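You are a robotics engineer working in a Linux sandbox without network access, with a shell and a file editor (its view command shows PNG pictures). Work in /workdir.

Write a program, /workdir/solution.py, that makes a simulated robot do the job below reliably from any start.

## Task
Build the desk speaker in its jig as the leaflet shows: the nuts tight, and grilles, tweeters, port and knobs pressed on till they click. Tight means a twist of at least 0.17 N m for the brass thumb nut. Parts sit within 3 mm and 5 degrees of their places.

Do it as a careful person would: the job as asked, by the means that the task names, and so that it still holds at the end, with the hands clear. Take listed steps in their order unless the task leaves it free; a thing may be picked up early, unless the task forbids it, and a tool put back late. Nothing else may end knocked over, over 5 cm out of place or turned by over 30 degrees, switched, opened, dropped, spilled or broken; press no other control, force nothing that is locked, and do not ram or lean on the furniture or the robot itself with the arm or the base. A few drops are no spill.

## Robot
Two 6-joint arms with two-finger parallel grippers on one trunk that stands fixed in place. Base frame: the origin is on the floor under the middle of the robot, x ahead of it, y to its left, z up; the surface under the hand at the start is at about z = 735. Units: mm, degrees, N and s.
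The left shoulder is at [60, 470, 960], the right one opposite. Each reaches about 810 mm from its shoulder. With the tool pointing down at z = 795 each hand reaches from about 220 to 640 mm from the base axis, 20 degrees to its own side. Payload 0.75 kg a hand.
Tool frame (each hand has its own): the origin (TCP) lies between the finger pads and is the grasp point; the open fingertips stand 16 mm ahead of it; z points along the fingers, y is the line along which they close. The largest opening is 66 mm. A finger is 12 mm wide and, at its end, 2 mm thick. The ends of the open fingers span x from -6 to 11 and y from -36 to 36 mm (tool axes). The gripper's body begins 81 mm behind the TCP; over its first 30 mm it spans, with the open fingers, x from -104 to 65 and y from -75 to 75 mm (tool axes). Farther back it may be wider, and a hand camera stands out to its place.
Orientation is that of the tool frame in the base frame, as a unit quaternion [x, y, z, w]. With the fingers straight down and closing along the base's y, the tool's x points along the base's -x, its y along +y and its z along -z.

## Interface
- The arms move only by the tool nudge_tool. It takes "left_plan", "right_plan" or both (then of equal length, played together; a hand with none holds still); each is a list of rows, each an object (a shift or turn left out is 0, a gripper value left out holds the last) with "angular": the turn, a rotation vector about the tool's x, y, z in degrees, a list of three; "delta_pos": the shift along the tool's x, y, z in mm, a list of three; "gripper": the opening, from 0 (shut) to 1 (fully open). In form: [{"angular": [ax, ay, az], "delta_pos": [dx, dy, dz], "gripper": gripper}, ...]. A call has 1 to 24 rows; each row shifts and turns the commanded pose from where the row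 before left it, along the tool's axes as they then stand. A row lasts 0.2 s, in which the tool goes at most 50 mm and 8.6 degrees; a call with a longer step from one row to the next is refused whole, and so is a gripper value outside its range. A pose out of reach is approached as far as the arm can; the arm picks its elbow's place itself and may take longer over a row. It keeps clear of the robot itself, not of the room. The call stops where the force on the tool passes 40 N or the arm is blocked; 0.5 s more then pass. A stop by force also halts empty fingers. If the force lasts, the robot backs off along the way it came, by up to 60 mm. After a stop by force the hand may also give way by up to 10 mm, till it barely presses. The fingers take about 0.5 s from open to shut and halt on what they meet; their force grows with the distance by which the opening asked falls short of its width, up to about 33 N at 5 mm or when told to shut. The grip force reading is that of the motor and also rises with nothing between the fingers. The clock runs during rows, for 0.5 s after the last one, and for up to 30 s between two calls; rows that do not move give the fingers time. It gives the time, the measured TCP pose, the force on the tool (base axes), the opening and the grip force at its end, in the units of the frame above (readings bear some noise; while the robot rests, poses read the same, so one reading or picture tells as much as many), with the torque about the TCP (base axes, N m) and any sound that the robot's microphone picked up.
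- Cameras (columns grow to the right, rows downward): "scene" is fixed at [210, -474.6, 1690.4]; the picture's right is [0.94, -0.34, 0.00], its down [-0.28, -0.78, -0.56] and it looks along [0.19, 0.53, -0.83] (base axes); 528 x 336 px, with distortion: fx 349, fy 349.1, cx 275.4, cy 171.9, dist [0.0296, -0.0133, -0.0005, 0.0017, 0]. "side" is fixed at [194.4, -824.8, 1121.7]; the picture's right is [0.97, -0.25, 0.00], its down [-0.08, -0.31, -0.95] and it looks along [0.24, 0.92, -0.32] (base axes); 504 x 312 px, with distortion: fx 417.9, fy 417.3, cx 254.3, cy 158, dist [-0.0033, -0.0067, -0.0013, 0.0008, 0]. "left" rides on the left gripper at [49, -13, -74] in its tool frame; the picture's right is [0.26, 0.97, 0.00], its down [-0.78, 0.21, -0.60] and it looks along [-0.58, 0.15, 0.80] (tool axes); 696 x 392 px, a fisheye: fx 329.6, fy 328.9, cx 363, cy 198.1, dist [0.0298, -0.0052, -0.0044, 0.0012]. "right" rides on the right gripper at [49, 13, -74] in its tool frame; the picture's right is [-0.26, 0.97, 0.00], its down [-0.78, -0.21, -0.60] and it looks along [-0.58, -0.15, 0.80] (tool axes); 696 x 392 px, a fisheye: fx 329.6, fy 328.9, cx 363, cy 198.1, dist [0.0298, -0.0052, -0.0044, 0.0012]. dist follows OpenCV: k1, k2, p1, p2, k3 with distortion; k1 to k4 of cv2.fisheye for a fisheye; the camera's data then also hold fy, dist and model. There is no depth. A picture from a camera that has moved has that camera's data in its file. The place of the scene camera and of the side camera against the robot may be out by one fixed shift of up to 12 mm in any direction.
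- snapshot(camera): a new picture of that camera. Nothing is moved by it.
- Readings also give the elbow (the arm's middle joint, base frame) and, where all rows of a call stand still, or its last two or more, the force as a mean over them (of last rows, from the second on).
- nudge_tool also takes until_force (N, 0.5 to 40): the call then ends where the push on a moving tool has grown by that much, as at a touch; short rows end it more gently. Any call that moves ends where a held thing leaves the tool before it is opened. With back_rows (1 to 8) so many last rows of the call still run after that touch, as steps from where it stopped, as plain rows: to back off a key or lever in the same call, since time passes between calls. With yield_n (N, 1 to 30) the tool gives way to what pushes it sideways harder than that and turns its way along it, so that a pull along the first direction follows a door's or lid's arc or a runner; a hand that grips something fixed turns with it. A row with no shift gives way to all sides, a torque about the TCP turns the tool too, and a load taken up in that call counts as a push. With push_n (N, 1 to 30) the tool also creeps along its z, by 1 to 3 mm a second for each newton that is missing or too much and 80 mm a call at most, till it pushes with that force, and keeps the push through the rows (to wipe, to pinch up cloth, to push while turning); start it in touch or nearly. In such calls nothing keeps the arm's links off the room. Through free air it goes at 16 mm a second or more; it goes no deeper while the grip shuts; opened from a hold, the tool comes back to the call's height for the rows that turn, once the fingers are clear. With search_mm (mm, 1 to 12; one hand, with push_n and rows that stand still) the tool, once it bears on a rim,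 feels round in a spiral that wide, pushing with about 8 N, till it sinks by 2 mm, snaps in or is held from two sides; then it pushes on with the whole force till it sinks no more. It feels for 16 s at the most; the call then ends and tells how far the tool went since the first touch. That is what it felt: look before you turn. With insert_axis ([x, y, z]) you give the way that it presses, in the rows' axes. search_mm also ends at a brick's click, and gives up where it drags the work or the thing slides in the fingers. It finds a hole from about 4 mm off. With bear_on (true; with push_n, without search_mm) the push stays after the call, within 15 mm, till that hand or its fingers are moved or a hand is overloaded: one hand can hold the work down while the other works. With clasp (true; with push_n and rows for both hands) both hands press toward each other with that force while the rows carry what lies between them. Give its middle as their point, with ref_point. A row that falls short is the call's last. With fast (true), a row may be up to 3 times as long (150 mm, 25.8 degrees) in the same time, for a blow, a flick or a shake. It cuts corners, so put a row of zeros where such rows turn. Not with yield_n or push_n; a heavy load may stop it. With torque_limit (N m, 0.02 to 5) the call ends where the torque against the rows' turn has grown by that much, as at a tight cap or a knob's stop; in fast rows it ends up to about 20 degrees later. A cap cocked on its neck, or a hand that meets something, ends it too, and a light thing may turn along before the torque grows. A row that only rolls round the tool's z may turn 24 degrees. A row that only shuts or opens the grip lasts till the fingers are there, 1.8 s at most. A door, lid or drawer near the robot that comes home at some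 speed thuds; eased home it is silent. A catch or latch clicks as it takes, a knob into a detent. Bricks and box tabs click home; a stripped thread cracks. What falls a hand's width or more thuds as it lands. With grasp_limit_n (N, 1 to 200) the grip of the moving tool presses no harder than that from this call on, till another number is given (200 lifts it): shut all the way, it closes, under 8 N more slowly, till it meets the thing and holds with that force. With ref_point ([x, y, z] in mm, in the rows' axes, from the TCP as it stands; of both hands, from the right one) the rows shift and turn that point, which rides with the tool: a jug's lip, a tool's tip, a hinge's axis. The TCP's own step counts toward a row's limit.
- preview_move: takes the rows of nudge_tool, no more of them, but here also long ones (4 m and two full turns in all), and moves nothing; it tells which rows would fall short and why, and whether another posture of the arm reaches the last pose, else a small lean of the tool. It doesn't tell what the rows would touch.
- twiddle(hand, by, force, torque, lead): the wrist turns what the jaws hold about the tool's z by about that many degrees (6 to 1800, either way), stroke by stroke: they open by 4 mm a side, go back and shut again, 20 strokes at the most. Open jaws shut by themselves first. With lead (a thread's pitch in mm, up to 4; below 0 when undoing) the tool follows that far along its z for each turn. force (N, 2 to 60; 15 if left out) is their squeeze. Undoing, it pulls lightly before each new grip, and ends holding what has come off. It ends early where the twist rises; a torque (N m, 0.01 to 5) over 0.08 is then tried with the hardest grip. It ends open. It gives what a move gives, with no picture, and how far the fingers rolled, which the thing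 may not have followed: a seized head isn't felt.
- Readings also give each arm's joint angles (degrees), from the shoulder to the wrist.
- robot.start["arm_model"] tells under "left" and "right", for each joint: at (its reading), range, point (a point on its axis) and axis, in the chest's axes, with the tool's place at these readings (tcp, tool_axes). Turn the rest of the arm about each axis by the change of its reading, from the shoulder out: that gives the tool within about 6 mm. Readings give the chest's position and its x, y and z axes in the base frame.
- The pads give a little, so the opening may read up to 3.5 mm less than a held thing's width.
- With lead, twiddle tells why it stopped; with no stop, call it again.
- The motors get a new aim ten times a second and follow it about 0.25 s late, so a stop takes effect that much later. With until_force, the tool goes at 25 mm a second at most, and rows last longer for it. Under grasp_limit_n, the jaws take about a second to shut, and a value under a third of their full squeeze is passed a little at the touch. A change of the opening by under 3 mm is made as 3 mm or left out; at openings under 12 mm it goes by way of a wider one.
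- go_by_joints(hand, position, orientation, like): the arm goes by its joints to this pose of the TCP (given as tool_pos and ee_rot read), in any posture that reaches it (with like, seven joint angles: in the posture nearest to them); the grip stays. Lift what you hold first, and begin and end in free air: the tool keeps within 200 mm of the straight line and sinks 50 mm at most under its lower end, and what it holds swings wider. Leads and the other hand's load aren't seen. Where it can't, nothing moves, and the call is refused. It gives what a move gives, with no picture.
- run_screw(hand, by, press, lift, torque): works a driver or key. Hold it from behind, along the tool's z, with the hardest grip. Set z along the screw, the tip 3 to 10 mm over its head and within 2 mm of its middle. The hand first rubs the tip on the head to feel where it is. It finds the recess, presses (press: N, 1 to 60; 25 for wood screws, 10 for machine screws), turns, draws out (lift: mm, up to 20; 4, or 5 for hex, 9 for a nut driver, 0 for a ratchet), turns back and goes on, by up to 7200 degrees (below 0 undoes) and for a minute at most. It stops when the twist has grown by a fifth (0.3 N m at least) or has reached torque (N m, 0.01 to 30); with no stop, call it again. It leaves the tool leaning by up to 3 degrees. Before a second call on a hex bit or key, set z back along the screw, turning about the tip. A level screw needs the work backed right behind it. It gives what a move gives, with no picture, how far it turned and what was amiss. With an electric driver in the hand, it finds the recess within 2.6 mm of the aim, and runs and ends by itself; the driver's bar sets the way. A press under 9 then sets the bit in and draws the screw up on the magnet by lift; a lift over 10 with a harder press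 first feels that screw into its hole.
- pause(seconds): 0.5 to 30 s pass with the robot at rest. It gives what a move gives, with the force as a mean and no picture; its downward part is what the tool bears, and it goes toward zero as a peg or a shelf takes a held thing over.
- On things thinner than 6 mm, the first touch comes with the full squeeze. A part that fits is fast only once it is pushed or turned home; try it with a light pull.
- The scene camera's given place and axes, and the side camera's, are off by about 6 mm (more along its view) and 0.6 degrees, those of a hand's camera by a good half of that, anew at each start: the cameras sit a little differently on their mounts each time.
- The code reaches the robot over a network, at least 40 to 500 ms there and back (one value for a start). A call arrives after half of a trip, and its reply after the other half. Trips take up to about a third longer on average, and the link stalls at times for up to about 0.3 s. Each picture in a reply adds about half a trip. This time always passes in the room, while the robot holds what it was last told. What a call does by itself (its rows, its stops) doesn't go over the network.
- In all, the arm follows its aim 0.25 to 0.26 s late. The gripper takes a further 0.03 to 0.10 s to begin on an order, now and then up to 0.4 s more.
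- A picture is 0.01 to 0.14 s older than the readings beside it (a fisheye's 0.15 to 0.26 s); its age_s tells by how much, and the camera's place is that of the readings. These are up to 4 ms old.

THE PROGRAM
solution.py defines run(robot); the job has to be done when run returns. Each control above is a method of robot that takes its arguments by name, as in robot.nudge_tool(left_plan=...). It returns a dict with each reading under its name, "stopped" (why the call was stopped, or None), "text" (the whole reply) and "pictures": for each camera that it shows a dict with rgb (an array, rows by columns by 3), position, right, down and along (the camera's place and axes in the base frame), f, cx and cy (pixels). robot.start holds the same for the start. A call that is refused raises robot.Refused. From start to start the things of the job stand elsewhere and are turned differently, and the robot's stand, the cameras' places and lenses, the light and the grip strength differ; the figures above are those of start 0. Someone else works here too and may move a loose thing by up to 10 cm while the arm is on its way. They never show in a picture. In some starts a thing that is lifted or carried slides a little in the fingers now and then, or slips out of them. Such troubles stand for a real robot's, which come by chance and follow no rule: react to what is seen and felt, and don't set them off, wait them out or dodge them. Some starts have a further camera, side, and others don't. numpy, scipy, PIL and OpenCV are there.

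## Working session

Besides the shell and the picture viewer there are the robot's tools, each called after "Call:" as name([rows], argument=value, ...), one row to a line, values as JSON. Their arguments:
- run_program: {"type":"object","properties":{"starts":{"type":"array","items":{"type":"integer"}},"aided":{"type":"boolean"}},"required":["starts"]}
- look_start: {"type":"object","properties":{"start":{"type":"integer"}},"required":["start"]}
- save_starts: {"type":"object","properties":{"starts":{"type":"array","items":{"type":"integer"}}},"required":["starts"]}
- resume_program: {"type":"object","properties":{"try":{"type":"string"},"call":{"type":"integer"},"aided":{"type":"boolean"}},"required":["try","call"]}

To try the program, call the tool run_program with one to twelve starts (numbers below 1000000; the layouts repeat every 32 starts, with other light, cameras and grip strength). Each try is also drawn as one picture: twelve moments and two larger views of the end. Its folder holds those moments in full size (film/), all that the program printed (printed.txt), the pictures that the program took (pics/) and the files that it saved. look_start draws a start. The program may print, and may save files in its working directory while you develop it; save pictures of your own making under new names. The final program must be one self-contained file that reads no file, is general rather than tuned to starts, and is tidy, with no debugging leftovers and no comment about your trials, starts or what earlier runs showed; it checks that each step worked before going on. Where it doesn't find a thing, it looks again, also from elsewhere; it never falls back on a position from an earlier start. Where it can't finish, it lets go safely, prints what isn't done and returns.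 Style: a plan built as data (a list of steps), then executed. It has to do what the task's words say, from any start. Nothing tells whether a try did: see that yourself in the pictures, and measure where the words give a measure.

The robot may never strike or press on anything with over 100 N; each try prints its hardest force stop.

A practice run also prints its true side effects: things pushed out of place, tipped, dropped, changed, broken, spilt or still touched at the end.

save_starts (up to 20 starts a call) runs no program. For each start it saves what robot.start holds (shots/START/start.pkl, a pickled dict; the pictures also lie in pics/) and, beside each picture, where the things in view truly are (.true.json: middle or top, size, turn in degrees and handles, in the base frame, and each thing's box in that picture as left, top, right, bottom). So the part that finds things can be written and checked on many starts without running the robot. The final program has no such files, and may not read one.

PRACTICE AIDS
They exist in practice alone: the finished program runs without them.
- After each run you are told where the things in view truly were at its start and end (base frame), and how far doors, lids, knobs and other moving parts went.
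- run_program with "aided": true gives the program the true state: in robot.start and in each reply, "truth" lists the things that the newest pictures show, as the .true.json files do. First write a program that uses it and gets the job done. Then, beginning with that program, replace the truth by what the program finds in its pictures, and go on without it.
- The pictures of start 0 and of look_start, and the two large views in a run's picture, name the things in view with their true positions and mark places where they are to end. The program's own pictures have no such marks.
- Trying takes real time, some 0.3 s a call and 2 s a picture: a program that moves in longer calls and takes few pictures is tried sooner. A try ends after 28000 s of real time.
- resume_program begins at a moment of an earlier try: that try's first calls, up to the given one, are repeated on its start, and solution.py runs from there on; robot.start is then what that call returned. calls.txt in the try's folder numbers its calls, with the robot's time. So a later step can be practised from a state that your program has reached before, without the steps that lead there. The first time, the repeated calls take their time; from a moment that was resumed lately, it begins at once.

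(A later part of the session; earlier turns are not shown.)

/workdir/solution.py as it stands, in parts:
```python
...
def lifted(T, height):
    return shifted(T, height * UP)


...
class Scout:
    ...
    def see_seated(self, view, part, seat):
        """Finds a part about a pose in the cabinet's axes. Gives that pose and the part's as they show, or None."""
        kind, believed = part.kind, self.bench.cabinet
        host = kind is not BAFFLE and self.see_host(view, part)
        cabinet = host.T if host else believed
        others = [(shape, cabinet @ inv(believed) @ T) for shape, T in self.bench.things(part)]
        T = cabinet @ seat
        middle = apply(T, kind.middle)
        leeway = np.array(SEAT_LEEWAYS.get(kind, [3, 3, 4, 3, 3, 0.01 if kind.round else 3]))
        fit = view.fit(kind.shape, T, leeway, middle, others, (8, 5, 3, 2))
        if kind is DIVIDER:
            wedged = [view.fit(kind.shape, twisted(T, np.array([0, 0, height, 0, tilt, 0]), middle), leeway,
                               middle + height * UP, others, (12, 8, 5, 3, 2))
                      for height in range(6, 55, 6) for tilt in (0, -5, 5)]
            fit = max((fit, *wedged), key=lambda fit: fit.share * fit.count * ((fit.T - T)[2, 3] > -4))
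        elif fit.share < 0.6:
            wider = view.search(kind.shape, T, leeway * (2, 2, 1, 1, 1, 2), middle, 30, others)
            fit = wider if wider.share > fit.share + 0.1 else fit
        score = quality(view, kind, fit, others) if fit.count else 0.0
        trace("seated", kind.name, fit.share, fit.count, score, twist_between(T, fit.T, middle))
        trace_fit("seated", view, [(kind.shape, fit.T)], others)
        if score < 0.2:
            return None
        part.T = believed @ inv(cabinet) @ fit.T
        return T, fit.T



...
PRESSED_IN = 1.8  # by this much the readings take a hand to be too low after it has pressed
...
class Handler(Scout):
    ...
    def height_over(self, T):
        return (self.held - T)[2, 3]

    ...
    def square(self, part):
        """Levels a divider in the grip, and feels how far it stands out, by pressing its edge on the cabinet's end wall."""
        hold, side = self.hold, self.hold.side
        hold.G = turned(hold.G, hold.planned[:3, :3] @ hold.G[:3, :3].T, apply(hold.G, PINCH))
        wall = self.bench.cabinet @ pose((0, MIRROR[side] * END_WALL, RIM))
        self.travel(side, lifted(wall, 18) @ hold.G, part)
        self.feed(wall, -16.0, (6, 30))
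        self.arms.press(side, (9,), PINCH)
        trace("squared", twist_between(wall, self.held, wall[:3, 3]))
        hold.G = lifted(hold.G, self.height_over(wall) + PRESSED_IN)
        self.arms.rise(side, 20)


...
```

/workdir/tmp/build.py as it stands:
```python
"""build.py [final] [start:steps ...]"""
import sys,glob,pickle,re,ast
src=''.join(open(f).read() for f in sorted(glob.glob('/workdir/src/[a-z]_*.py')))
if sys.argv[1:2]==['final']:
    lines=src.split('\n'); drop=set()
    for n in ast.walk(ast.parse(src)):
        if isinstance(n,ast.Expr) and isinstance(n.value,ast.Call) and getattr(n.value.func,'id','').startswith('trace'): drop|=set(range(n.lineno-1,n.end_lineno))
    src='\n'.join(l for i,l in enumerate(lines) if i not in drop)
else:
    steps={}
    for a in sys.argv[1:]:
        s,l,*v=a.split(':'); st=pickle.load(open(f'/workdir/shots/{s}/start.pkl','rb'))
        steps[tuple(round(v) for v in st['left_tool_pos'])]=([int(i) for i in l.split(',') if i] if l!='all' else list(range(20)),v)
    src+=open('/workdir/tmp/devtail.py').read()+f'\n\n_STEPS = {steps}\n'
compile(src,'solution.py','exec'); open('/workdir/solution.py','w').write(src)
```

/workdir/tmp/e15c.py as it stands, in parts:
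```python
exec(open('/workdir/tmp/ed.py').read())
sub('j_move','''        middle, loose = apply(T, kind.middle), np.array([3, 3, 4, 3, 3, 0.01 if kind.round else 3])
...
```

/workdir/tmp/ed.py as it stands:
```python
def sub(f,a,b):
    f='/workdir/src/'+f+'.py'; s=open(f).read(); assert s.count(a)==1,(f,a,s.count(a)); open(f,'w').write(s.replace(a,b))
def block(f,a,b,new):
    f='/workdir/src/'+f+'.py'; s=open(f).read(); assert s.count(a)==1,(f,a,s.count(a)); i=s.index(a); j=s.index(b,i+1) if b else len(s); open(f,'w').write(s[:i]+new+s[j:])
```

```bash
cd /workdir/tmp; cat > e15d.py <<'E'
exec(open('/workdir/tmp/ed.py').read())
sub('j_move','''            fit = max((fit, *wedged), key=lambda fit: fit.share * fit.count * ((fit.T - T)[2, 3] > -4))
''','''            best = max((fit, *wedged), key=lambda fit: fit.share * fit.count * ((fit.T - T)[2, 3] > -4))
            fit = best if best.share > fit.share + 0.08 or (fit.T - T)[2, 3] < -4 else fit
''')
sub('k_hand','''        hold.G = lifted(hold.G, self.height_over(wall) + PRESSED_IN)
''','''        if abs(self.height_over(wall)) < 18:
            hold.G = lifted(hold.G, self.height_over(wall) + PRESSED_IN)
''')
s=open('build.py').read()
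s=s.replace("""        s,l,*v=a.split(':'); st=pickle.load(open(f'/workdir/shots/{s}/start.pkl','rb'))
        steps[tuple(round(v) for v in st['left_tool_pos'])]=""","""        s,l,*v=a.split(':'); st=pickle.load(open(f'/workdir/shots/{s}/start.pkl','rb')) if s!='x' else {'left_tool_pos':(0,0,0)}
        steps[tuple(round(v) for v in st['left_tool_pos'])]=""")
open('build.py','w').write(s)
s=open('devtail.py').read()
s=s.replace("""< 3]
""","""< 3] or [k for k in _STEPS if k == (0, 0, 0)]
""")
open('devtail.py','w').write(s)
E
python e15d.py; python t15.py divider | cut -c1-200 | sed -E 's/old.*\| seated divider//' | paste - - ; python build.py x:0,1,2,3,4,5,6; tail -3 ../solution.py
```

```text
5 245  0.96 136 0.9 [ 0.11 -0.54  0.42  0.47  0.45  0.01]	5 274  0.96 155 0.92 [-0.71  0.    0.18  0.25 -0.27 -0.06]
7 98  0.72 163 0.63 [-1.01  0.11 35.58  0.01 -3.85 -0.51]	7 125  0.96 170 0.93 [-0.3  -0.01  1.03  0.23 -0.35 -0.1 ]
7 172  0.8 161 0.74 [-0.26  0.13 16.63  0.77 -2.8  -0.2 ]	7 198  0.95 169 0.85 [-0.75  0.04  0.59  0.36 -0.39 -0.06]
12 186  0.98 161 0.96 [-0.46 -0.05  0.46  0.27  0.47 -0.02]	12 213  0.96 171 0.89 [-0.42  0.05  0.2   0.19 -0.07  0.01]
19 110  0.83 122 0.81 [-0.    0.13 -0.17  0.47 -0.23  0.08]	19 137  0.77 131 0.72 [-0.37  0.04  0.24  0.21 -0.42  0.  ]
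23 72  0.65 118 0.59 [-0.09  0.19  0.26  0.4  -0.52  0.04]	23 127  0.67 123 0.59 [-0.03 -0.01  0.2   0.19 -0.32  0.05]
24 95  0.84 139 0.81 [-0.12 -0.09  0.23  0.16  0.1  -0.03]	24 123  0.93 165 0.8 [-0.49 -0.03  0.26  0.25 -0.45 -0.05]
26 109  0.99 149 0.75 [-0.51 -0.27  0.28  0.29 -0.13 -0.28]	26 133  0.97 215 0.94 [ 0.02 -0.32 34.92  0.11  2.15  0.12]
26 157  0.29 62 0.26 [-0.26 -0.03 34.08 -0.13  9.16 -0.28]	27 124  0.98 120 0.56 [-0.09 -0.45  0.18  0.38  0.07 -0.07]
27 164  0.99 174 0.97 [-0.78 -0.02  0.94  0.08 -0.33 -0.02]	16 126  0.86 164 0.84 [-0.32  0.32  0.39  0.24  0.32  0.06]
16 155  0.89 154 0.63 [-0.62 -0.07  0.94 -0.02 -0.13 -0.03]	16 370  0.81 124 0.77 [ 0.06 -0.38  0.16  0.16  0.19  0.05]


_STEPS = {(0, 0, 0): ([0, 1, 2, 3, 4, 5, 6], [])}
```

Call:
run_program(starts=[16,21,18,27,12,4,7,10,26,25,19,24], aided=true)

```text
start 16: the program ran to its end; ended at 842 s after 433 calls; force stops 0; side effects: none; picture: runs/015_start16/film.png
truly, at the start (base frame, mm): battery pack middle [357.0, 44.0, 744.0], turned -6.0 degrees; control amplifier middle [336.0, -33.0, 775.0], turned 164.0 degrees; ply divider middle [548.0, 185.0, 770.0], turned -90.0 degrees; damping pad middle [544.0, 387.0, 749.0], turned -104.0 degrees; ply divider middle [592.0, 185.0, 770.0], turned -90.0 degrees; damping pad middle [545.0, 297.0, 749.0], turned -84.0 degrees; front baffle middle [410.0, 258.0, 759.0], turned -90.0 degrees; full range driver middle [586.0, -457.0, 751.0], turned -72.0 degrees; full range driver middle [374.0, -366.0, 751.0], turned 37.0 degrees; brass thumb nut middle [353.0, -125.0, 741.0], turned 148.0 degrees; brass thumb nut middle [495.0, -268.0, 741.0], turned -100.0 degrees; brass thumb nut middle [515.0, -418.0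, 741.0], turned 60.0 degrees; brass thumb nut middle [451.0, -381.0, 741.0], turned 143.0 degrees; driver grille middle [328.0, -512.0, 742.0], turned 7.0 degrees; driver grille middle [583.0, -536.0, 742.0], turned 2.0 degrees; small tweeter middle [349.0, -263.0, 747.0], turned 156.0 degrees
truly, at the end (base frame, mm): battery pack middle [454.0, -68.0, 753.0], turned 90.0 degrees; control amplifier middle [510.0, -69.0, 784.0], turned -90.0 degrees; ply divider middle [480.0, -111.0, 774.0], turned 0.0 degrees; damping pad middle [480.0, 16.0, 758.0], turned -90.0 degrees; ply divider middle [479.0, -27.0, 774.0], turned 0.0 degrees; damping pad middle [481.0, -154.0, 758.0], turned 90.0 degrees; front baffle middle [479.0, -69.0, 809.0], turned -90.0 degrees; full range driver middle [586.0, -457.0, 751.0], turned -72.0 degrees; full range driver middle [374.0, -366.0, 751.0], turned 37.0 degrees; brass thumb nut middle [353.0, -125.0, 741.0], turned 148.0 degrees; brass thumb nut middle [495.0, -268.0, 741.0], turned -100.0 degrees; brass thumb nut middle [515.0, -418.0, 741.0], turned 60.0 degrees; brass thumb nut middle [451.0, -381.0, 741.0], turned 143.0 degrees; driver grille middle [328.0, -512.0, 742.0], turned 7.0 degrees; driver grille middle [583.0, -536.0, 742.0], turned 2.0 degrees; small tweeter middle [349.0, -263.0, 747.0], turned 156.0 degrees
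robot 842 s, real 1445 s, 433 calls

start 21: the program ran to its end; ended at 519 s after 263 calls; force stops 0; side effects: none; picture: runs/015_start21/film.png
truly, at the start (base frame, mm): battery pack middle [292.0, 120.0, 744.0], turned -111.0 degrees; control amplifier middle [357.0, 29.0, 775.0], turned -101.0 degrees; ply divider middle [548.0, 185.0, 770.0], turned -90.0 degrees; damping pad middle [549.0, 398.0, 749.0], turned -92.0 degrees; ply divider middle [592.0, 185.0, 770.0], turned -90.0 degrees; damping pad middle [549.0, 319.0, 749.0], turned -107.0 degrees; front baffle middle [410.0, 258.0, 759.0], turned -90.0 degrees; full range driver middle [323.0, -436.0, 751.0], turned -110.0 degrees; full range driver middle [421.0, -389.0, 751.0], turned 6.0 degrees; brass thumb nut middle [308.0, -140.0, 741.0], turned 155.0 degrees; brass thumb nut middle [599.0, -56.0, 741.0], turned 18.0 degrees; brass thumb nut middle [369.0, -123.0, 741.0], turned 33.0 degrees; brass thumb nut middle [601.0, -250.0, 741.0], turned 158.0 degrees; driver grille middle [388.0, -534.0, 742.0], turned 81.0 degrees; driver grille middle [408.0, -271.0, 742.0], turned 126.0 degrees; small tweeter middle [611.0, -573.0, 747.0], turned -76.0 degrees
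truly, at the end (base frame, mm): battery pack middle [455.0, -70.0, 753.0], turned -89.0 degrees; control amplifier middle [512.0, -71.0, 784.0], turned -90.0 degrees; ply divider middle [481.0, -112.0, 774.0], turned 0.0 degrees; damping pad middle [481.0, 15.0, 758.0], turned -90.0 degrees; ply divider middle [480.0, -29.0, 774.0], turned 0.0 degrees; damping pad middle [482.0, -155.0, 758.0], turned 90.0 degrees; front baffle middle [481.0, -71.0, 809.0], turned -90.0 degrees; full range driver middle [323.0, -436.0, 751.0], turned -110.0 degrees; full range driver middle [421.0, -389.0, 751.0], turned 6.0 degrees; brass thumb nut middle [308.0, -140.0, 741.0], turned 155.0 degrees; brass thumb nut middle [599.0, -56.0, 741.0], turned 18.0 degrees; brass thumb nut middle [369.0, -123.0, 741.0], turned 33.0 degrees; brass thumb nut middle [601.0, -250.0, 741.0], turned 158.0 degrees; driver grille middle [388.0, -534.0, 742.0], turned 81.0 degrees; driver grille middle [408.0, -271.0, 742.0], turned 126.0 degrees; small tweeter middle [611.0, -573.0, 747.0], turned -76.0 degrees
robot 519 s, real 995 s, 263 calls

start 18: the program ran to its end; ended at 554 s after 286 calls; force stops 0; side effects: none; picture: runs/015_start18/film.png
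truly, at the start (base frame, mm): battery pack middle [299.0, 113.0, 744.0], turned 156.0 degrees; control amplifier middle [360.0, -70.0, 775.0], turned 92.0 degrees; ply divider middle [548.0, 235.0, 770.0], turned -90.0 degrees; damping pad middle [549.0, 451.0, 749.0], turned -117.0 degrees; ply divider middle [592.0, 235.0, 770.0], turned -90.0 degrees; damping pad middle [536.0, 362.0, 749.0], turned -85.0 degrees; front baffle middle [410.0, 308.0, 759.0], turned -90.0 degrees; full range driver middle [301.0, -267.0, 751.0], turned 174.0 degrees; full range driver middle [523.0, -368.0, 751.0], turned 120.0 degrees; brass thumb nut middle [374.0, -243.0, 741.0], turned -89.0 degrees; brass thumb nut middle [395.0, -342.0, 741.0], turned -175.0 degrees; brass thumb nut middle [377.0, -174.0, 741.0], turned -68.0 degrees; brass thumb nut middle [274.0, -60.0, 741.0], turned 149.0 degrees; driver grille middle [552.0, -225.0, 742.0], turned -120.0 degrees; driver grille middle [448.0, -252.0, 742.0], turned 97.0 degrees; small tweeter middle [285.0, 0.0, 747.0], turned 139.0 degrees
truly, at the end (base frame, mm): battery pack middle [454.0, -22.0, 753.0], turned 90.0 degrees; control amplifier middle [360.0, -70.0, 775.0], turned 92.0 degrees; ply divider middle [480.0, -63.0, 774.0], turned 0.0 degrees; damping pad middle [480.0, 63.0, 758.0], turned -90.0 degrees; ply divider middle [479.0, 21.0, 774.0], turned 0.0 degrees; damping pad middle [480.0, -106.0, 758.0], turned 90.0 degrees; front baffle middle [480.0, -22.0, 809.0], turned -90.0 degrees; full range driver middle [301.0, -267.0, 751.0], turned 174.0 degrees; full range driver middle [523.0, -368.0, 751.0], turned 120.0 degrees; brass thumb nut middle [374.0, -243.0, 741.0], turned -89.0 degrees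; brass thumb nut middle [395.0, -342.0, 741.0], turned -175.0 degrees; brass thumb nut middle [377.0, -174.0, 741.0], turned -68.0 degrees; brass thumb nut middle [274.0, -60.0, 741.0], turned 149.0 degrees; driver grille middle [552.0, -225.0, 742.0], turned -120.0 degrees; driver grille middle [448.0, -252.0, 742.0], turned 97.0 degrees; small tweeter middle [285.0, 0.0, 747.0], turned 139.0 degrees
no amplifier is to be seen
robot 554 s, real 1014 s, 286 calls

start 27: the program ran to its end; ended at 615 s after 278 calls; force stops 0; side effects: none; picture: runs/015_start27/film.png
truly, at the start (base frame, mm): battery pack middle [295.0, 278.0, 744.0], turned -54.0 degrees; control amplifier middle [340.0, -20.0, 775.0], turned 114.0 degrees; ply divider middle [548.0, 235.0, 770.0], turned -90.0 degrees; damping pad middle [584.0, 416.0, 749.0], turned -87.0 degrees; ply divider middle [592.0, 235.0, 770.0], turned -90.0 degrees; damping pad middle [557.0, 349.0, 749.0], turned -88.0 degrees; front baffle middle [410.0, 308.0, 759.0], turned -90.0 degrees; full range driver middle [370.0, -276.0, 751.0], turned -61.0 degrees; full range driver middle [301.0, -111.0, 751.0], turned 75.0 degrees; brass thumb nut middle [368.0, -114.0, 741.0], turned 127.0 degrees; brass thumb nut middle [308.0, 50.0, 741.0], turned 64.0 degrees; brass thumb nut middle [448.0, -407.0, 741.0], turned -59.0 degrees; brass thumb nut middle [612.0, -399.0, 741.0], turned 40.0 degrees; driver grille middle [361.0, -369.0, 742.0], turned 70.0 degrees; driver grille middle [593.0, -319.0, 742.0], turned -104.0 degrees; small tweeter middle [271.0, -360.0, 747.0], turned 85.0 degrees
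truly, at the end (base frame, mm): battery pack middle [454.0, -20.0, 753.0], turned -89.0 degrees; control amplifier middle [511.0, -21.0, 784.0], turned -90.0 degrees; ply divider middle [479.0, 22.0, 774.0], turned 0.0 degrees; damping pad middle [481.0, 64.0, 758.0], turned -90.0 degrees; ply divider middle [480.0, -62.0, 774.0], turned 0.0 degrees; damping pad middle [480.0, -105.0, 758.0], turned 90.0 degrees; front baffle middle [481.0, -21.0, 809.0], turned -90.0 degrees; full range driver middle [370.0, -276.0, 751.0], turned -61.0 degrees; full range driver middle [301.0, -111.0, 751.0], turned 75.0 degrees; brass thumb nut middle [368.0, -114.0, 741.0], turned 127.0 degrees; brass thumb nut middle [308.0, 50.0, 741.0], turned 64.0 degrees; brass thumb nut middle [448.0, -407.0, 741.0], turned -59.0 degrees; brass thumb nut middle [612.0, -399.0, 741.0], turned 40.0 degrees; driver grille middle [361.0, -369.0, 742.0], turned 70.0 degrees; driver grille middle [593.0, -319.0, 742.0], turned -104.0 degrees; small tweeter middle [271.0, -360.0, 747.0], turned 85.0 degrees
robot 615 s, real 1063 s, 278 calls

start 12: the program ran to its end; ended at 473 s after 243 calls; force stops 0; side effects: none; picture: runs/015_start12/film.png
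truly, at the start (base frame, mm): battery pack middle [397.0, -185.0, 744.0], turned 24.0 degrees; control amplifier middle [299.0, 304.0, 775.0], turned 85.0 degrees; ply divider middle [548.0, 285.0, 770.0], turned -90.0 degrees; damping pad middle [581.0, 474.0, 749.0], turned 78.0 degrees; ply divider middle [592.0, 285.0, 770.0], turned -90.0 degrees; damping pad middle [580.0, 389.0, 749.0], turned -83.0 degrees; front baffle middle [410.0, 358.0, 759.0], turned -90.0 degrees; full range driver middle [547.0, -164.0, 751.0], turned 16.0 degrees; full range driver middle [449.0, -449.0, 751.0], turned 73.0 degrees; brass thumb nut middle [583.0, 114.0, 741.0], turned -122.0 degrees; brass thumb nut middle [290.0, -198.0, 741.0], turned -105.0 degrees; brass thumb nut middle [590.0, 56.0, 741.0], turned -76.0 degrees; brass thumb nut middle [544.0, -342.0, 741.0], turned -28.0 degrees; driver grille middle [316.0, -19.0, 742.0], turned -163.0 degrees; driver grille middle [526.0, -267.0, 742.0], turned 172.0 degrees; small tweeter middle [311.0, -308.0, 747.0], turned -104.0 degrees
truly, at the end (base frame, mm): battery pack middle [454.0, 30.0, 753.0], turned 90.0 degrees; control amplifier middle [511.0, 29.0, 784.0], turned -90.0 degrees; ply divider middle [480.0, -12.0, 774.0], turned 0.0 degrees; damping pad middle [480.0, 113.0, 758.0], turned 90.0 degrees; ply divider middle [479.0, 71.0, 774.0], turned 0.0 degrees; damping pad middle [482.0, -55.0, 758.0], turned 90.0 degrees; front baffle middle [480.0, 28.0, 809.0], turned -90.0 degrees; full range driver middle [547.0, -164.0, 751.0], turned 16.0 degrees; full range driver middle [449.0, -449.0, 751.0], turned 73.0 degrees; brass thumb nut middle [290.0, -198.0, 741.0], turned -105.0 degrees; brass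 thumb nut middle [544.0, -342.0, 741.0], turned -28.0 degrees; driver grille middle [316.0, -19.0, 742.0], turned -163.0 degrees; driver grille middle [526.0, -267.0, 742.0], turned 172.0 degrees; small tweeter middle [311.0, -308.0, 747.0], turned -104.0 degrees; small tweeter middle [601.0, -429.0, 747.0], turned -58.0 degrees; control knob middle [384.0, -257.0, 743.0], turned -72.0 degrees
robot 473 s, real 930 s, 243 calls

start 4: the program ran to its end; ended at 625 s after 335 calls; force stops 0; side effects: none; picture: runs/015_start4/film.png
truly, at the start (base frame, mm): battery pack middle [285.0, 182.0, 744.0], turned -94.0 degrees; control amplifier middle [316.0, 55.0, 775.0], turned -126.0 degrees; ply divider middle [548.0, 285.0, 770.0], turned -90.0 degrees; damping pad middle [561.0, 473.0, 749.0], turned -94.0 degrees; ply divider middle [592.0, 285.0, 770.0], turned -90.0 degrees; damping pad middle [581.0, 401.0, 749.0], turned -83.0 degrees; front baffle middle [410.0, 358.0, 759.0], turned -90.0 degrees; full range driver middle [326.0, -327.0, 751.0], turned -113.0 degrees; full range driver middle [374.0, -437.0, 751.0], turned 52.0 degrees; brass thumb nut middle [515.0, -363.0, 741.0], turned -167.0 degrees; brass thumb nut middle [266.0, -108.0, 741.0], turned -33.0 degrees; brass thumb nut middle [468.0, -401.0, 741.0], turned 165.0 degrees; brass thumb nut middle [321.0, -109.0, 741.0], turned -117.0 degrees; driver grille middle [501.0, -200.0, 742.0], turned -36.0 degrees; driver grille middle [596.0, -257.0, 742.0], turned -89.0 degrees; small tweeter middle [420.0, -179.0, 747.0], turned -118.0 degrees
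truly, at the end (base frame, mm): battery pack middle [454.0, 29.0, 753.0], turned 90.0 degrees; control amplifier middle [511.0, 29.0, 784.0], turned -90.0 degrees; ply divider middle [480.0, -13.0, 774.0], turned 0.0 degrees; damping pad middle [480.0, -55.0, 758.0], turned 91.0 degrees; ply divider middle [480.0, 71.0, 774.0], turned 0.0 degrees; damping pad middle [481.0, 114.0, 758.0], turned -89.0 degrees; front baffle middle [481.0, 28.0, 809.0], turned -90.0 degrees; full range driver middle [326.0, -327.0, 751.0], turned -113.0 degrees; full range driver middle [374.0, -437.0, 751.0], turned 52.0 degrees; brass thumb nut middle [515.0, -363.0, 741.0], turned -167.0 degrees; brass thumb nut middle [266.0, -108.0, 741.0], turned -33.0 degrees; brass thumb nut middle [468.0, -401.0, 741.0], turned 165.0 degrees; brass thumb nut middle [321.0, -109.0, 741.0], turned -117.0 degrees; driver grille middle [501.0, -200.0, 742.0], turned -36.0 degrees; driver grille middle [596.0, -257.0, 742.0], turned -89.0 degrees; small tweeter middle [420.0, -179.0, 747.0], turned -118.0 degrees
robot 625 s, real 1133 s, 335 calls

start 7: the program ran to its end; ended at 730 s after 352 calls; force stops 0; side effects: none; picture: runs/015_start7/film.png
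truly, at the start (base frame, mm): battery pack middle [348.0, 116.0, 744.0], turned 177.0 degrees; control amplifier middle [288.0, 324.0, 775.0], turned -146.0 degrees; ply divider middle [548.0, 335.0, 770.0], turned -90.0 degrees; damping pad middle [549.0, 521.0, 749.0], turned -99.0 degrees; ply divider middle [592.0, 335.0, 770.0], turned -90.0 degrees; damping pad middle [571.0, 440.0, 749.0], turned -82.0 degrees; front baffle middle [410.0, 408.0, 759.0], turned -90.0 degrees; full range driver middle [513.0, -128.0, 751.0], turned 18.0 degrees; full range driver middle [430.0, -234.0, 751.0], turned 35.0 degrees; brass thumb nut middle [580.0, -49.0, 741.0], turned -96.0 degrees; brass thumb nut middle [339.0, 192.0, 741.0], turned -77.0 degrees; brass thumb nut middle [352.0, -114.0, 741.0], turned 111.0 degrees; brass thumb nut middle [559.0, -221.0, 741.0], turned 59.0 degrees; driver grille middle [420.0, -139.0, 742.0], turned -172.0 degrees; driver grille middle [565.0, -351.0, 742.0], turned 107.0 degrees; small tweeter middle [269.0, -132.0, 747.0], turned 164.0 degrees
truly, at the end (base frame, mm): battery pack middle [454.0, 81.0, 753.0], turned 90.0 degrees; control amplifier middle [510.0, 81.0, 784.0], turned -90.0 degrees; ply divider middle [479.0, 39.0, 774.0], turned 0.0 degrees; damping pad middle [480.0, 164.0, 758.0], turned -90.0 degrees; ply divider middle [479.0, 123.0, 774.0], turned 0.0 degrees; damping pad middle [478.0, -3.0, 758.0], turned 90.0 degrees; front baffle middle [480.0, 80.0, 809.0], turned -90.0 degrees; full range driver middle [513.0, -128.0, 751.0], turned 18.0 degrees; full range driver middle [430.0, -234.0, 751.0], turned 35.0 degrees; brass thumb nut middle [580.0, -49.0, 741.0], turned -96.0 degrees; brass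 thumb nut middle [339.0, 192.0, 741.0], turned -77.0 degrees; brass thumb nut middle [352.0, -114.0, 741.0], turned 111.0 degrees; brass thumb nut middle [559.0, -221.0, 741.0], turned 59.0 degrees; driver grille middle [420.0, -139.0, 742.0], turned -172.0 degrees; driver grille middle [565.0, -351.0, 742.0], turned 107.0 degrees; small tweeter middle [269.0, -132.0, 747.0], turned 164.0 degrees
robot 730 s, real 1247 s, 352 calls

start 10: the program ran to its end; ended at 506 s after 256 calls; force stops 0; side effects: none; picture: runs/015_start10/film.png
truly, at the start (base frame, mm): battery pack middle [282.0, 215.0, 744.0], turned 180.0 degrees; control amplifier middle [363.0, 77.0, 775.0], turned -64.0 degrees; ply divider middle [548.0, 335.0, 770.0], turned -90.0 degrees; damping pad middle [565.0, 537.0, 749.0], turned 67.0 degrees; ply divider middle [592.0, 335.0, 770.0], turned -90.0 degrees; damping pad middle [571.0, 442.0, 749.0], turned -84.0 degrees; front baffle middle [410.0, 408.0, 759.0], turned -90.0 degrees; full range driver middle [435.0, -113.0, 751.0], turned 100.0 degrees; full range driver middle [453.0, -255.0, 751.0], turned -89.0 degrees; brass thumb nut middle [389.0, -246.0, 741.0], turned -3.0 degrees; brass thumb nut middle [288.0, -84.0, 741.0], turned -23.0 degrees; brass thumb nut middle [318.0, -151.0, 741.0], turned -160.0 degrees; brass thumb nut middle [281.0, -368.0, 741.0], turned 171.0 degrees; driver grille middle [545.0, -383.0, 742.0], turned -8.0 degrees; driver grille middle [432.0, -342.0, 742.0], turned -179.0 degrees; small tweeter middle [569.0, -242.0, 747.0], turned -80.0 degrees
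truly, at the end (base frame, mm): battery pack middle [454.0, 78.0, 753.0], turned 90.0 degrees; control amplifier middle [511.0, 79.0, 784.0], turned -90.0 degrees; ply divider middle [480.0, 37.0, 774.0], turned 0.0 degrees; damping pad middle [480.0, 164.0, 758.0], turned 90.0 degrees; ply divider middle [480.0, 121.0, 774.0], turned 0.0 degrees; damping pad middle [481.0, -6.0, 758.0], turned 90.0 degrees; front baffle middle [480.0, 78.0, 809.0], turned -90.0 degrees; full range driver middle [435.0, -113.0, 751.0], turned 100.0 degrees; full range driver middle [453.0, -255.0, 751.0], turned -89.0 degrees; brass thumb nut middle [389.0, -246.0, 741.0], turned -3.0 degrees; brass thumb nut middle [288.0, -84.0, 741.0], turned -23.0 degrees; brass thumb nut middle [318.0, -151.0, 741.0], turned -160.0 degrees; brass thumb nut middle [281.0, -368.0, 741.0], turned 171.0 degrees; driver grille middle [545.0, -383.0, 742.0], turned -8.0 degrees; driver grille middle [432.0, -342.0, 742.0], turned -179.0 degrees; small tweeter middle [569.0, -242.0, 747.0], turned -80.0 degrees
robot 506 s, real 965 s, 256 calls

start 26: the program ran to its end; ended at 883 s after 399 calls; force stops 5, the hardest at 48 N; side effects: none; picture: runs/015_start26/film.png
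truly, at the start (base frame, mm): battery pack middle [345.0, 317.0, 744.0], turned -41.0 degrees; control amplifier middle [375.0, -12.0, 775.0], turned -119.0 degrees; ply divider middle [598.0, 285.0, 770.0], turned -90.0 degrees; damping pad middle [638.0, 481.0, 749.0], turned -90.0 degrees; ply divider middle [642.0, 285.0, 770.0], turned -90.0 degrees; damping pad middle [587.0, 416.0, 749.0], turned -88.0 degrees; front baffle middle [460.0, 358.0, 759.0], turned -90.0 degrees; full range driver middle [649.0, 84.0, 751.0], turned 107.0 degrees; full range driver middle [411.0, -268.0, 751.0], turned -128.0 degrees; brass thumb nut middle [649.0, -196.0, 741.0], turned 35.0 degrees; brass thumb nut middle [348.0, 139.0, 741.0], turned 45.0 degrees; brass thumb nut middle [388.0, -156.0, 741.0], turned -122.0 degrees; brass thumb nut middle [507.0, -203.0, 741.0], turned -68.0 degrees; driver grille middle [432.0, -402.0, 742.0], turned 177.0 degrees; driver grille middle [600.0, -343.0, 742.0], turned 127.0 degrees; small tweeter middle [650.0, -80.0, 747.0], turned 170.0 degrees
truly, at the end (base frame, mm): battery pack middle [502.0, 30.0, 753.0], turned -90.0 degrees; control amplifier middle [560.0, 31.0, 784.0], turned -89.0 degrees; ply divider middle [529.0, -12.0, 774.0], turned 0.0 degrees; damping pad middle [530.0, 116.0, 758.0], turned -89.0 degrees; ply divider middle [529.0, 73.0, 774.0], turned 0.0 degrees; damping pad middle [433.0, -2.0, 749.0], turned 176.0 degrees; front baffle middle [519.0, 13.0, 825.0], turned -104.0 degrees; full range driver middle [649.0, 84.0, 751.0], turned 107.0 degrees; full range driver middle [411.0, -268.0, 751.0], turned -128.0 degrees; brass thumb nut middle [649.0, -196.0, 741.0], turned 35.0 degrees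; brass thumb nut middle [348.0, 139.0, 741.0], turned 45.0 degrees; brass thumb nut middle [388.0, -156.0, 741.0], turned -122.0 degrees; brass thumb nut middle [507.0, -203.0, 741.0], turned -68.0 degrees; driver grille middle [432.0, -402.0, 742.0], turned 177.0 degrees; driver grille middle [600.0, -343.0, 742.0], turned 127.0 degrees; small tweeter middle [650.0, -80.0, 747.0], turned 170.0 degrees
the pad could not be fitted
no baffle is to be seen
robot 883 s, real 1488 s, 399 calls

start 25: the program ran to its end; ended at 1079 s after 626 calls; force stops 0; side effects: none; picture: runs/015_start25/film.png
truly, at the start (base frame, mm): battery pack middle [334.0, 289.0, 744.0], turned -5.0 degrees; control amplifier middle [373.0, 151.0, 775.0], turned -80.0 degrees; ply divider middle [598.0, 285.0, 770.0], turned -90.0 degrees; damping pad middle [620.0, 490.0, 749.0], turned 81.0 degrees; ply divider middle [642.0, 285.0, 770.0], turned -90.0 degrees; damping pad middle [588.0, 407.0, 749.0], turned -82.0 degrees; front baffle middle [460.0, 358.0, 759.0], turned -90.0 degrees; full range driver middle [505.0, -166.0, 751.0], turned 55.0 degrees; full range driver middle [359.0, -311.0, 751.0], turned 133.0 degrees; brass thumb nut middle [400.0, -194.0, 741.0], turned -152.0 degrees; brass thumb nut middle [424.0, -34.0, 741.0], turned -106.0 degrees; brass thumb nut middle [642.0, -139.0, 741.0], turned 46.0 degrees; brass thumb nut middle [356.0, -37.0, 741.0], turned -85.0 degrees; driver grille middle [690.0, -405.0, 742.0], turned 180.0 degrees; driver grille middle [525.0, -262.0, 742.0], turned 162.0 degrees; small tweeter middle [584.0, -407.0, 747.0], turned -83.0 degrees
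truly, at the end (base frame, mm): battery pack middle [504.0, 31.0, 753.0], turned 90.0 degrees; control amplifier middle [560.0, 31.0, 784.0], turned -90.0 degrees; ply divider middle [529.0, -11.0, 774.0], turned 0.0 degrees; damping pad middle [530.0, 116.0, 758.0], turned 90.0 degrees; ply divider middle [529.0, 73.0, 774.0], turned 0.0 degrees; damping pad middle [530.0, -54.0, 758.0], turned 90.0 degrees; front baffle middle [529.0, 31.0, 809.0], turned -90.0 degrees; full range driver middle [505.0, -166.0, 751.0], turned 55.0 degrees; full range driver middle [359.0, -311.0, 751.0], turned 133.0 degrees; brass thumb nut middle [400.0, -194.0, 741.0], turned -152.0 degrees; brass thumb nut middle [424.0, -34.0, 741.0], turned -106.0 degrees; brass thumb nut middle [642.0, -139.0, 741.0], turned 46.0 degrees; brass thumb nut middle [356.0, -37.0, 741.0], turned -85.0 degrees; driver grille middle [690.0, -405.0, 742.0], turned 180.0 degrees; driver grille middle [525.0, -262.0, 742.0], turned 162.0 degrees; small tweeter middle [584.0, -407.0, 747.0], turned -83.0 degrees
robot 1079 s, real 1864 s, 626 calls

start 19: the program ran to its end; ended at 807 s after 363 calls; force stops 9, the hardest at 53 N; side effects: none; picture: runs/015_start19/film.png
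truly, at the start (base frame, mm): battery pack middle [368.0, 321.0, 744.0], turned 76.0 degrees; control amplifier middle [390.0, 156.0, 775.0], turned -137.0 degrees; ply divider middle [598.0, 335.0, 770.0], turned -90.0 degrees; damping pad middle [610.0, 529.0, 749.0], turned -64.0 degrees; ply divider middle [642.0, 335.0, 770.0], turned -90.0 degrees; damping pad middle [610.0, 448.0, 749.0], turned -86.0 degrees; front baffle middle [460.0, 408.0, 759.0], turned -90.0 degrees; full range driver middle [470.0, -133.0, 751.0], turned -134.0 degrees; full range driver middle [355.0, -93.0, 751.0], turned 163.0 degrees; brass thumb nut middle [550.0, -189.0, 741.0], turned -91.0 degrees; brass thumb nut middle [380.0, -184.0, 741.0], turned -104.0 degrees; brass thumb nut middle [634.0, 45.0, 741.0], turned 80.0 degrees; brass thumb nut middle [554.0, -342.0, 741.0], turned -87.0 degrees; driver grille middle [660.0, -394.0, 742.0], turned -77.0 degrees; driver grille middle [544.0, -253.0, 742.0], turned -77.0 degrees; small tweeter middle [448.0, -274.0, 747.0], turned -78.0 degrees
truly, at the end (base frame, mm): battery pack middle [505.0, 81.0, 753.0], turned -90.0 degrees; control amplifier middle [562.0, 81.0, 784.0], turned -90.0 degrees; ply divider middle [531.0, 39.0, 774.0], turned 0.0 degrees; damping pad middle [531.0, 166.0, 758.0], turned -90.0 degrees; ply divider middle [542.0, 298.0, 738.0], turned -87.0 degrees; damping pad middle [530.0, -5.0, 758.0], turned 90.0 degrees; front baffle middle [532.0, 80.0, 809.0], turned -90.0 degrees; full range driver middle [470.0, -133.0, 751.0], turned -134.0 degrees; full range driver middle [355.0, -93.0, 751.0], turned 163.0 degrees; brass thumb nut middle [550.0, -189.0, 741.0], turned -91.0 degrees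; brass thumb nut middle [380.0, -184.0, 741.0], turned -104.0 degrees; brass thumb nut middle [554.0, -342.0, 741.0], turned -87.0 degrees; driver grille middle [660.0, -394.0, 742.0], turned -77.0 degrees; driver grille middle [544.0, -253.0, 742.0], turned -77.0 degrees; small tweeter middle [448.0, -274.0, 747.0], turned -78.0 degrees; small tweeter middle [344.0, -265.0, 747.0], turned -7.0 degrees
the divider is out of reach
the pad could not be fitted
robot 807 s, real 1378 s, 363 calls

start 24: the program ran to its end; ended at 693 s after 361 calls; force stops 6, the hardest at 52 N; side effects: none; picture: runs/015_start24/film.png
truly, at the start (base frame, mm): battery pack middle [327.0, 392.0, 744.0], turned -70.0 degrees; control amplifier middle [401.0, 128.0, 775.0], turned 153.0 degrees; ply divider middle [598.0, 385.0, 770.0], turned -90.0 degrees; damping pad middle [592.0, 583.0, 749.0], turned -120.0 degrees; ply divider middle [642.0, 385.0, 770.0], turned -90.0 degrees; damping pad middle [601.0, 501.0, 749.0], turned -87.0 degrees; front baffle middle [460.0, 458.0, 759.0], turned -90.0 degrees; full range driver middle [387.0, -213.0, 751.0], turned -75.0 degrees; full range driver middle [548.0, -110.0, 751.0], turned 79.0 degrees; brass thumb nut middle [351.0, 298.0, 741.0], turned 73.0 degrees; brass thumb nut middle [367.0, -140.0, 741.0], turned 74.0 degrees; brass thumb nut middle [646.0, 74.0, 741.0], turned -82.0 degrees; brass thumb nut middle [479.0, -53.0, 741.0], turned -30.0 degrees; driver grille middle [632.0, -78.0, 742.0], turned 103.0 degrees; driver grille middle [484.0, -222.0, 742.0], turned -151.0 degrees; small tweeter middle [404.0, 10.0, 747.0], turned 42.0 degrees
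truly, at the end (base frame, mm): battery pack middle [504.0, 130.0, 753.0], turned 90.0 degrees; control amplifier middle [560.0, 131.0, 784.0], turned -90.0 degrees; ply divider middle [529.0, 89.0, 774.0], turned 0.0 degrees; damping pad middle [526.0, 46.0, 758.0], turned -89.0 degrees; ply divider middle [529.0, 173.0, 774.0], turned 0.0 degrees; damping pad middle [529.0, 216.0, 758.0], turned -91.0 degrees; front baffle middle [529.0, 131.0, 809.0], turned -90.0 degrees; full range driver middle [387.0, -213.0, 751.0], turned -75.0 degrees; full range driver middle [548.0, -110.0, 751.0], turned 79.0 degrees; brass thumb nut middle [351.0, 298.0, 741.0], turned 73.0 degrees; brass thumb nut middle [367.0, -140.0, 741.0], turned 74.0 degrees; brass thumb nut middle [646.0, 74.0, 741.0], turned -82.0 degrees; brass thumb nut middle [479.0, -53.0, 741.0], turned -30.0 degrees; driver grille middle [632.0, -78.0, 742.0], turned 103.0 degrees; driver grille middle [484.0, -222.0, 742.0], turned -151.0 degrees; small tweeter middle [404.0, 10.0, 747.0], turned 42.0 degrees
the pad could not be fitted
robot 693 s, real 1288 s, 361 calls
```

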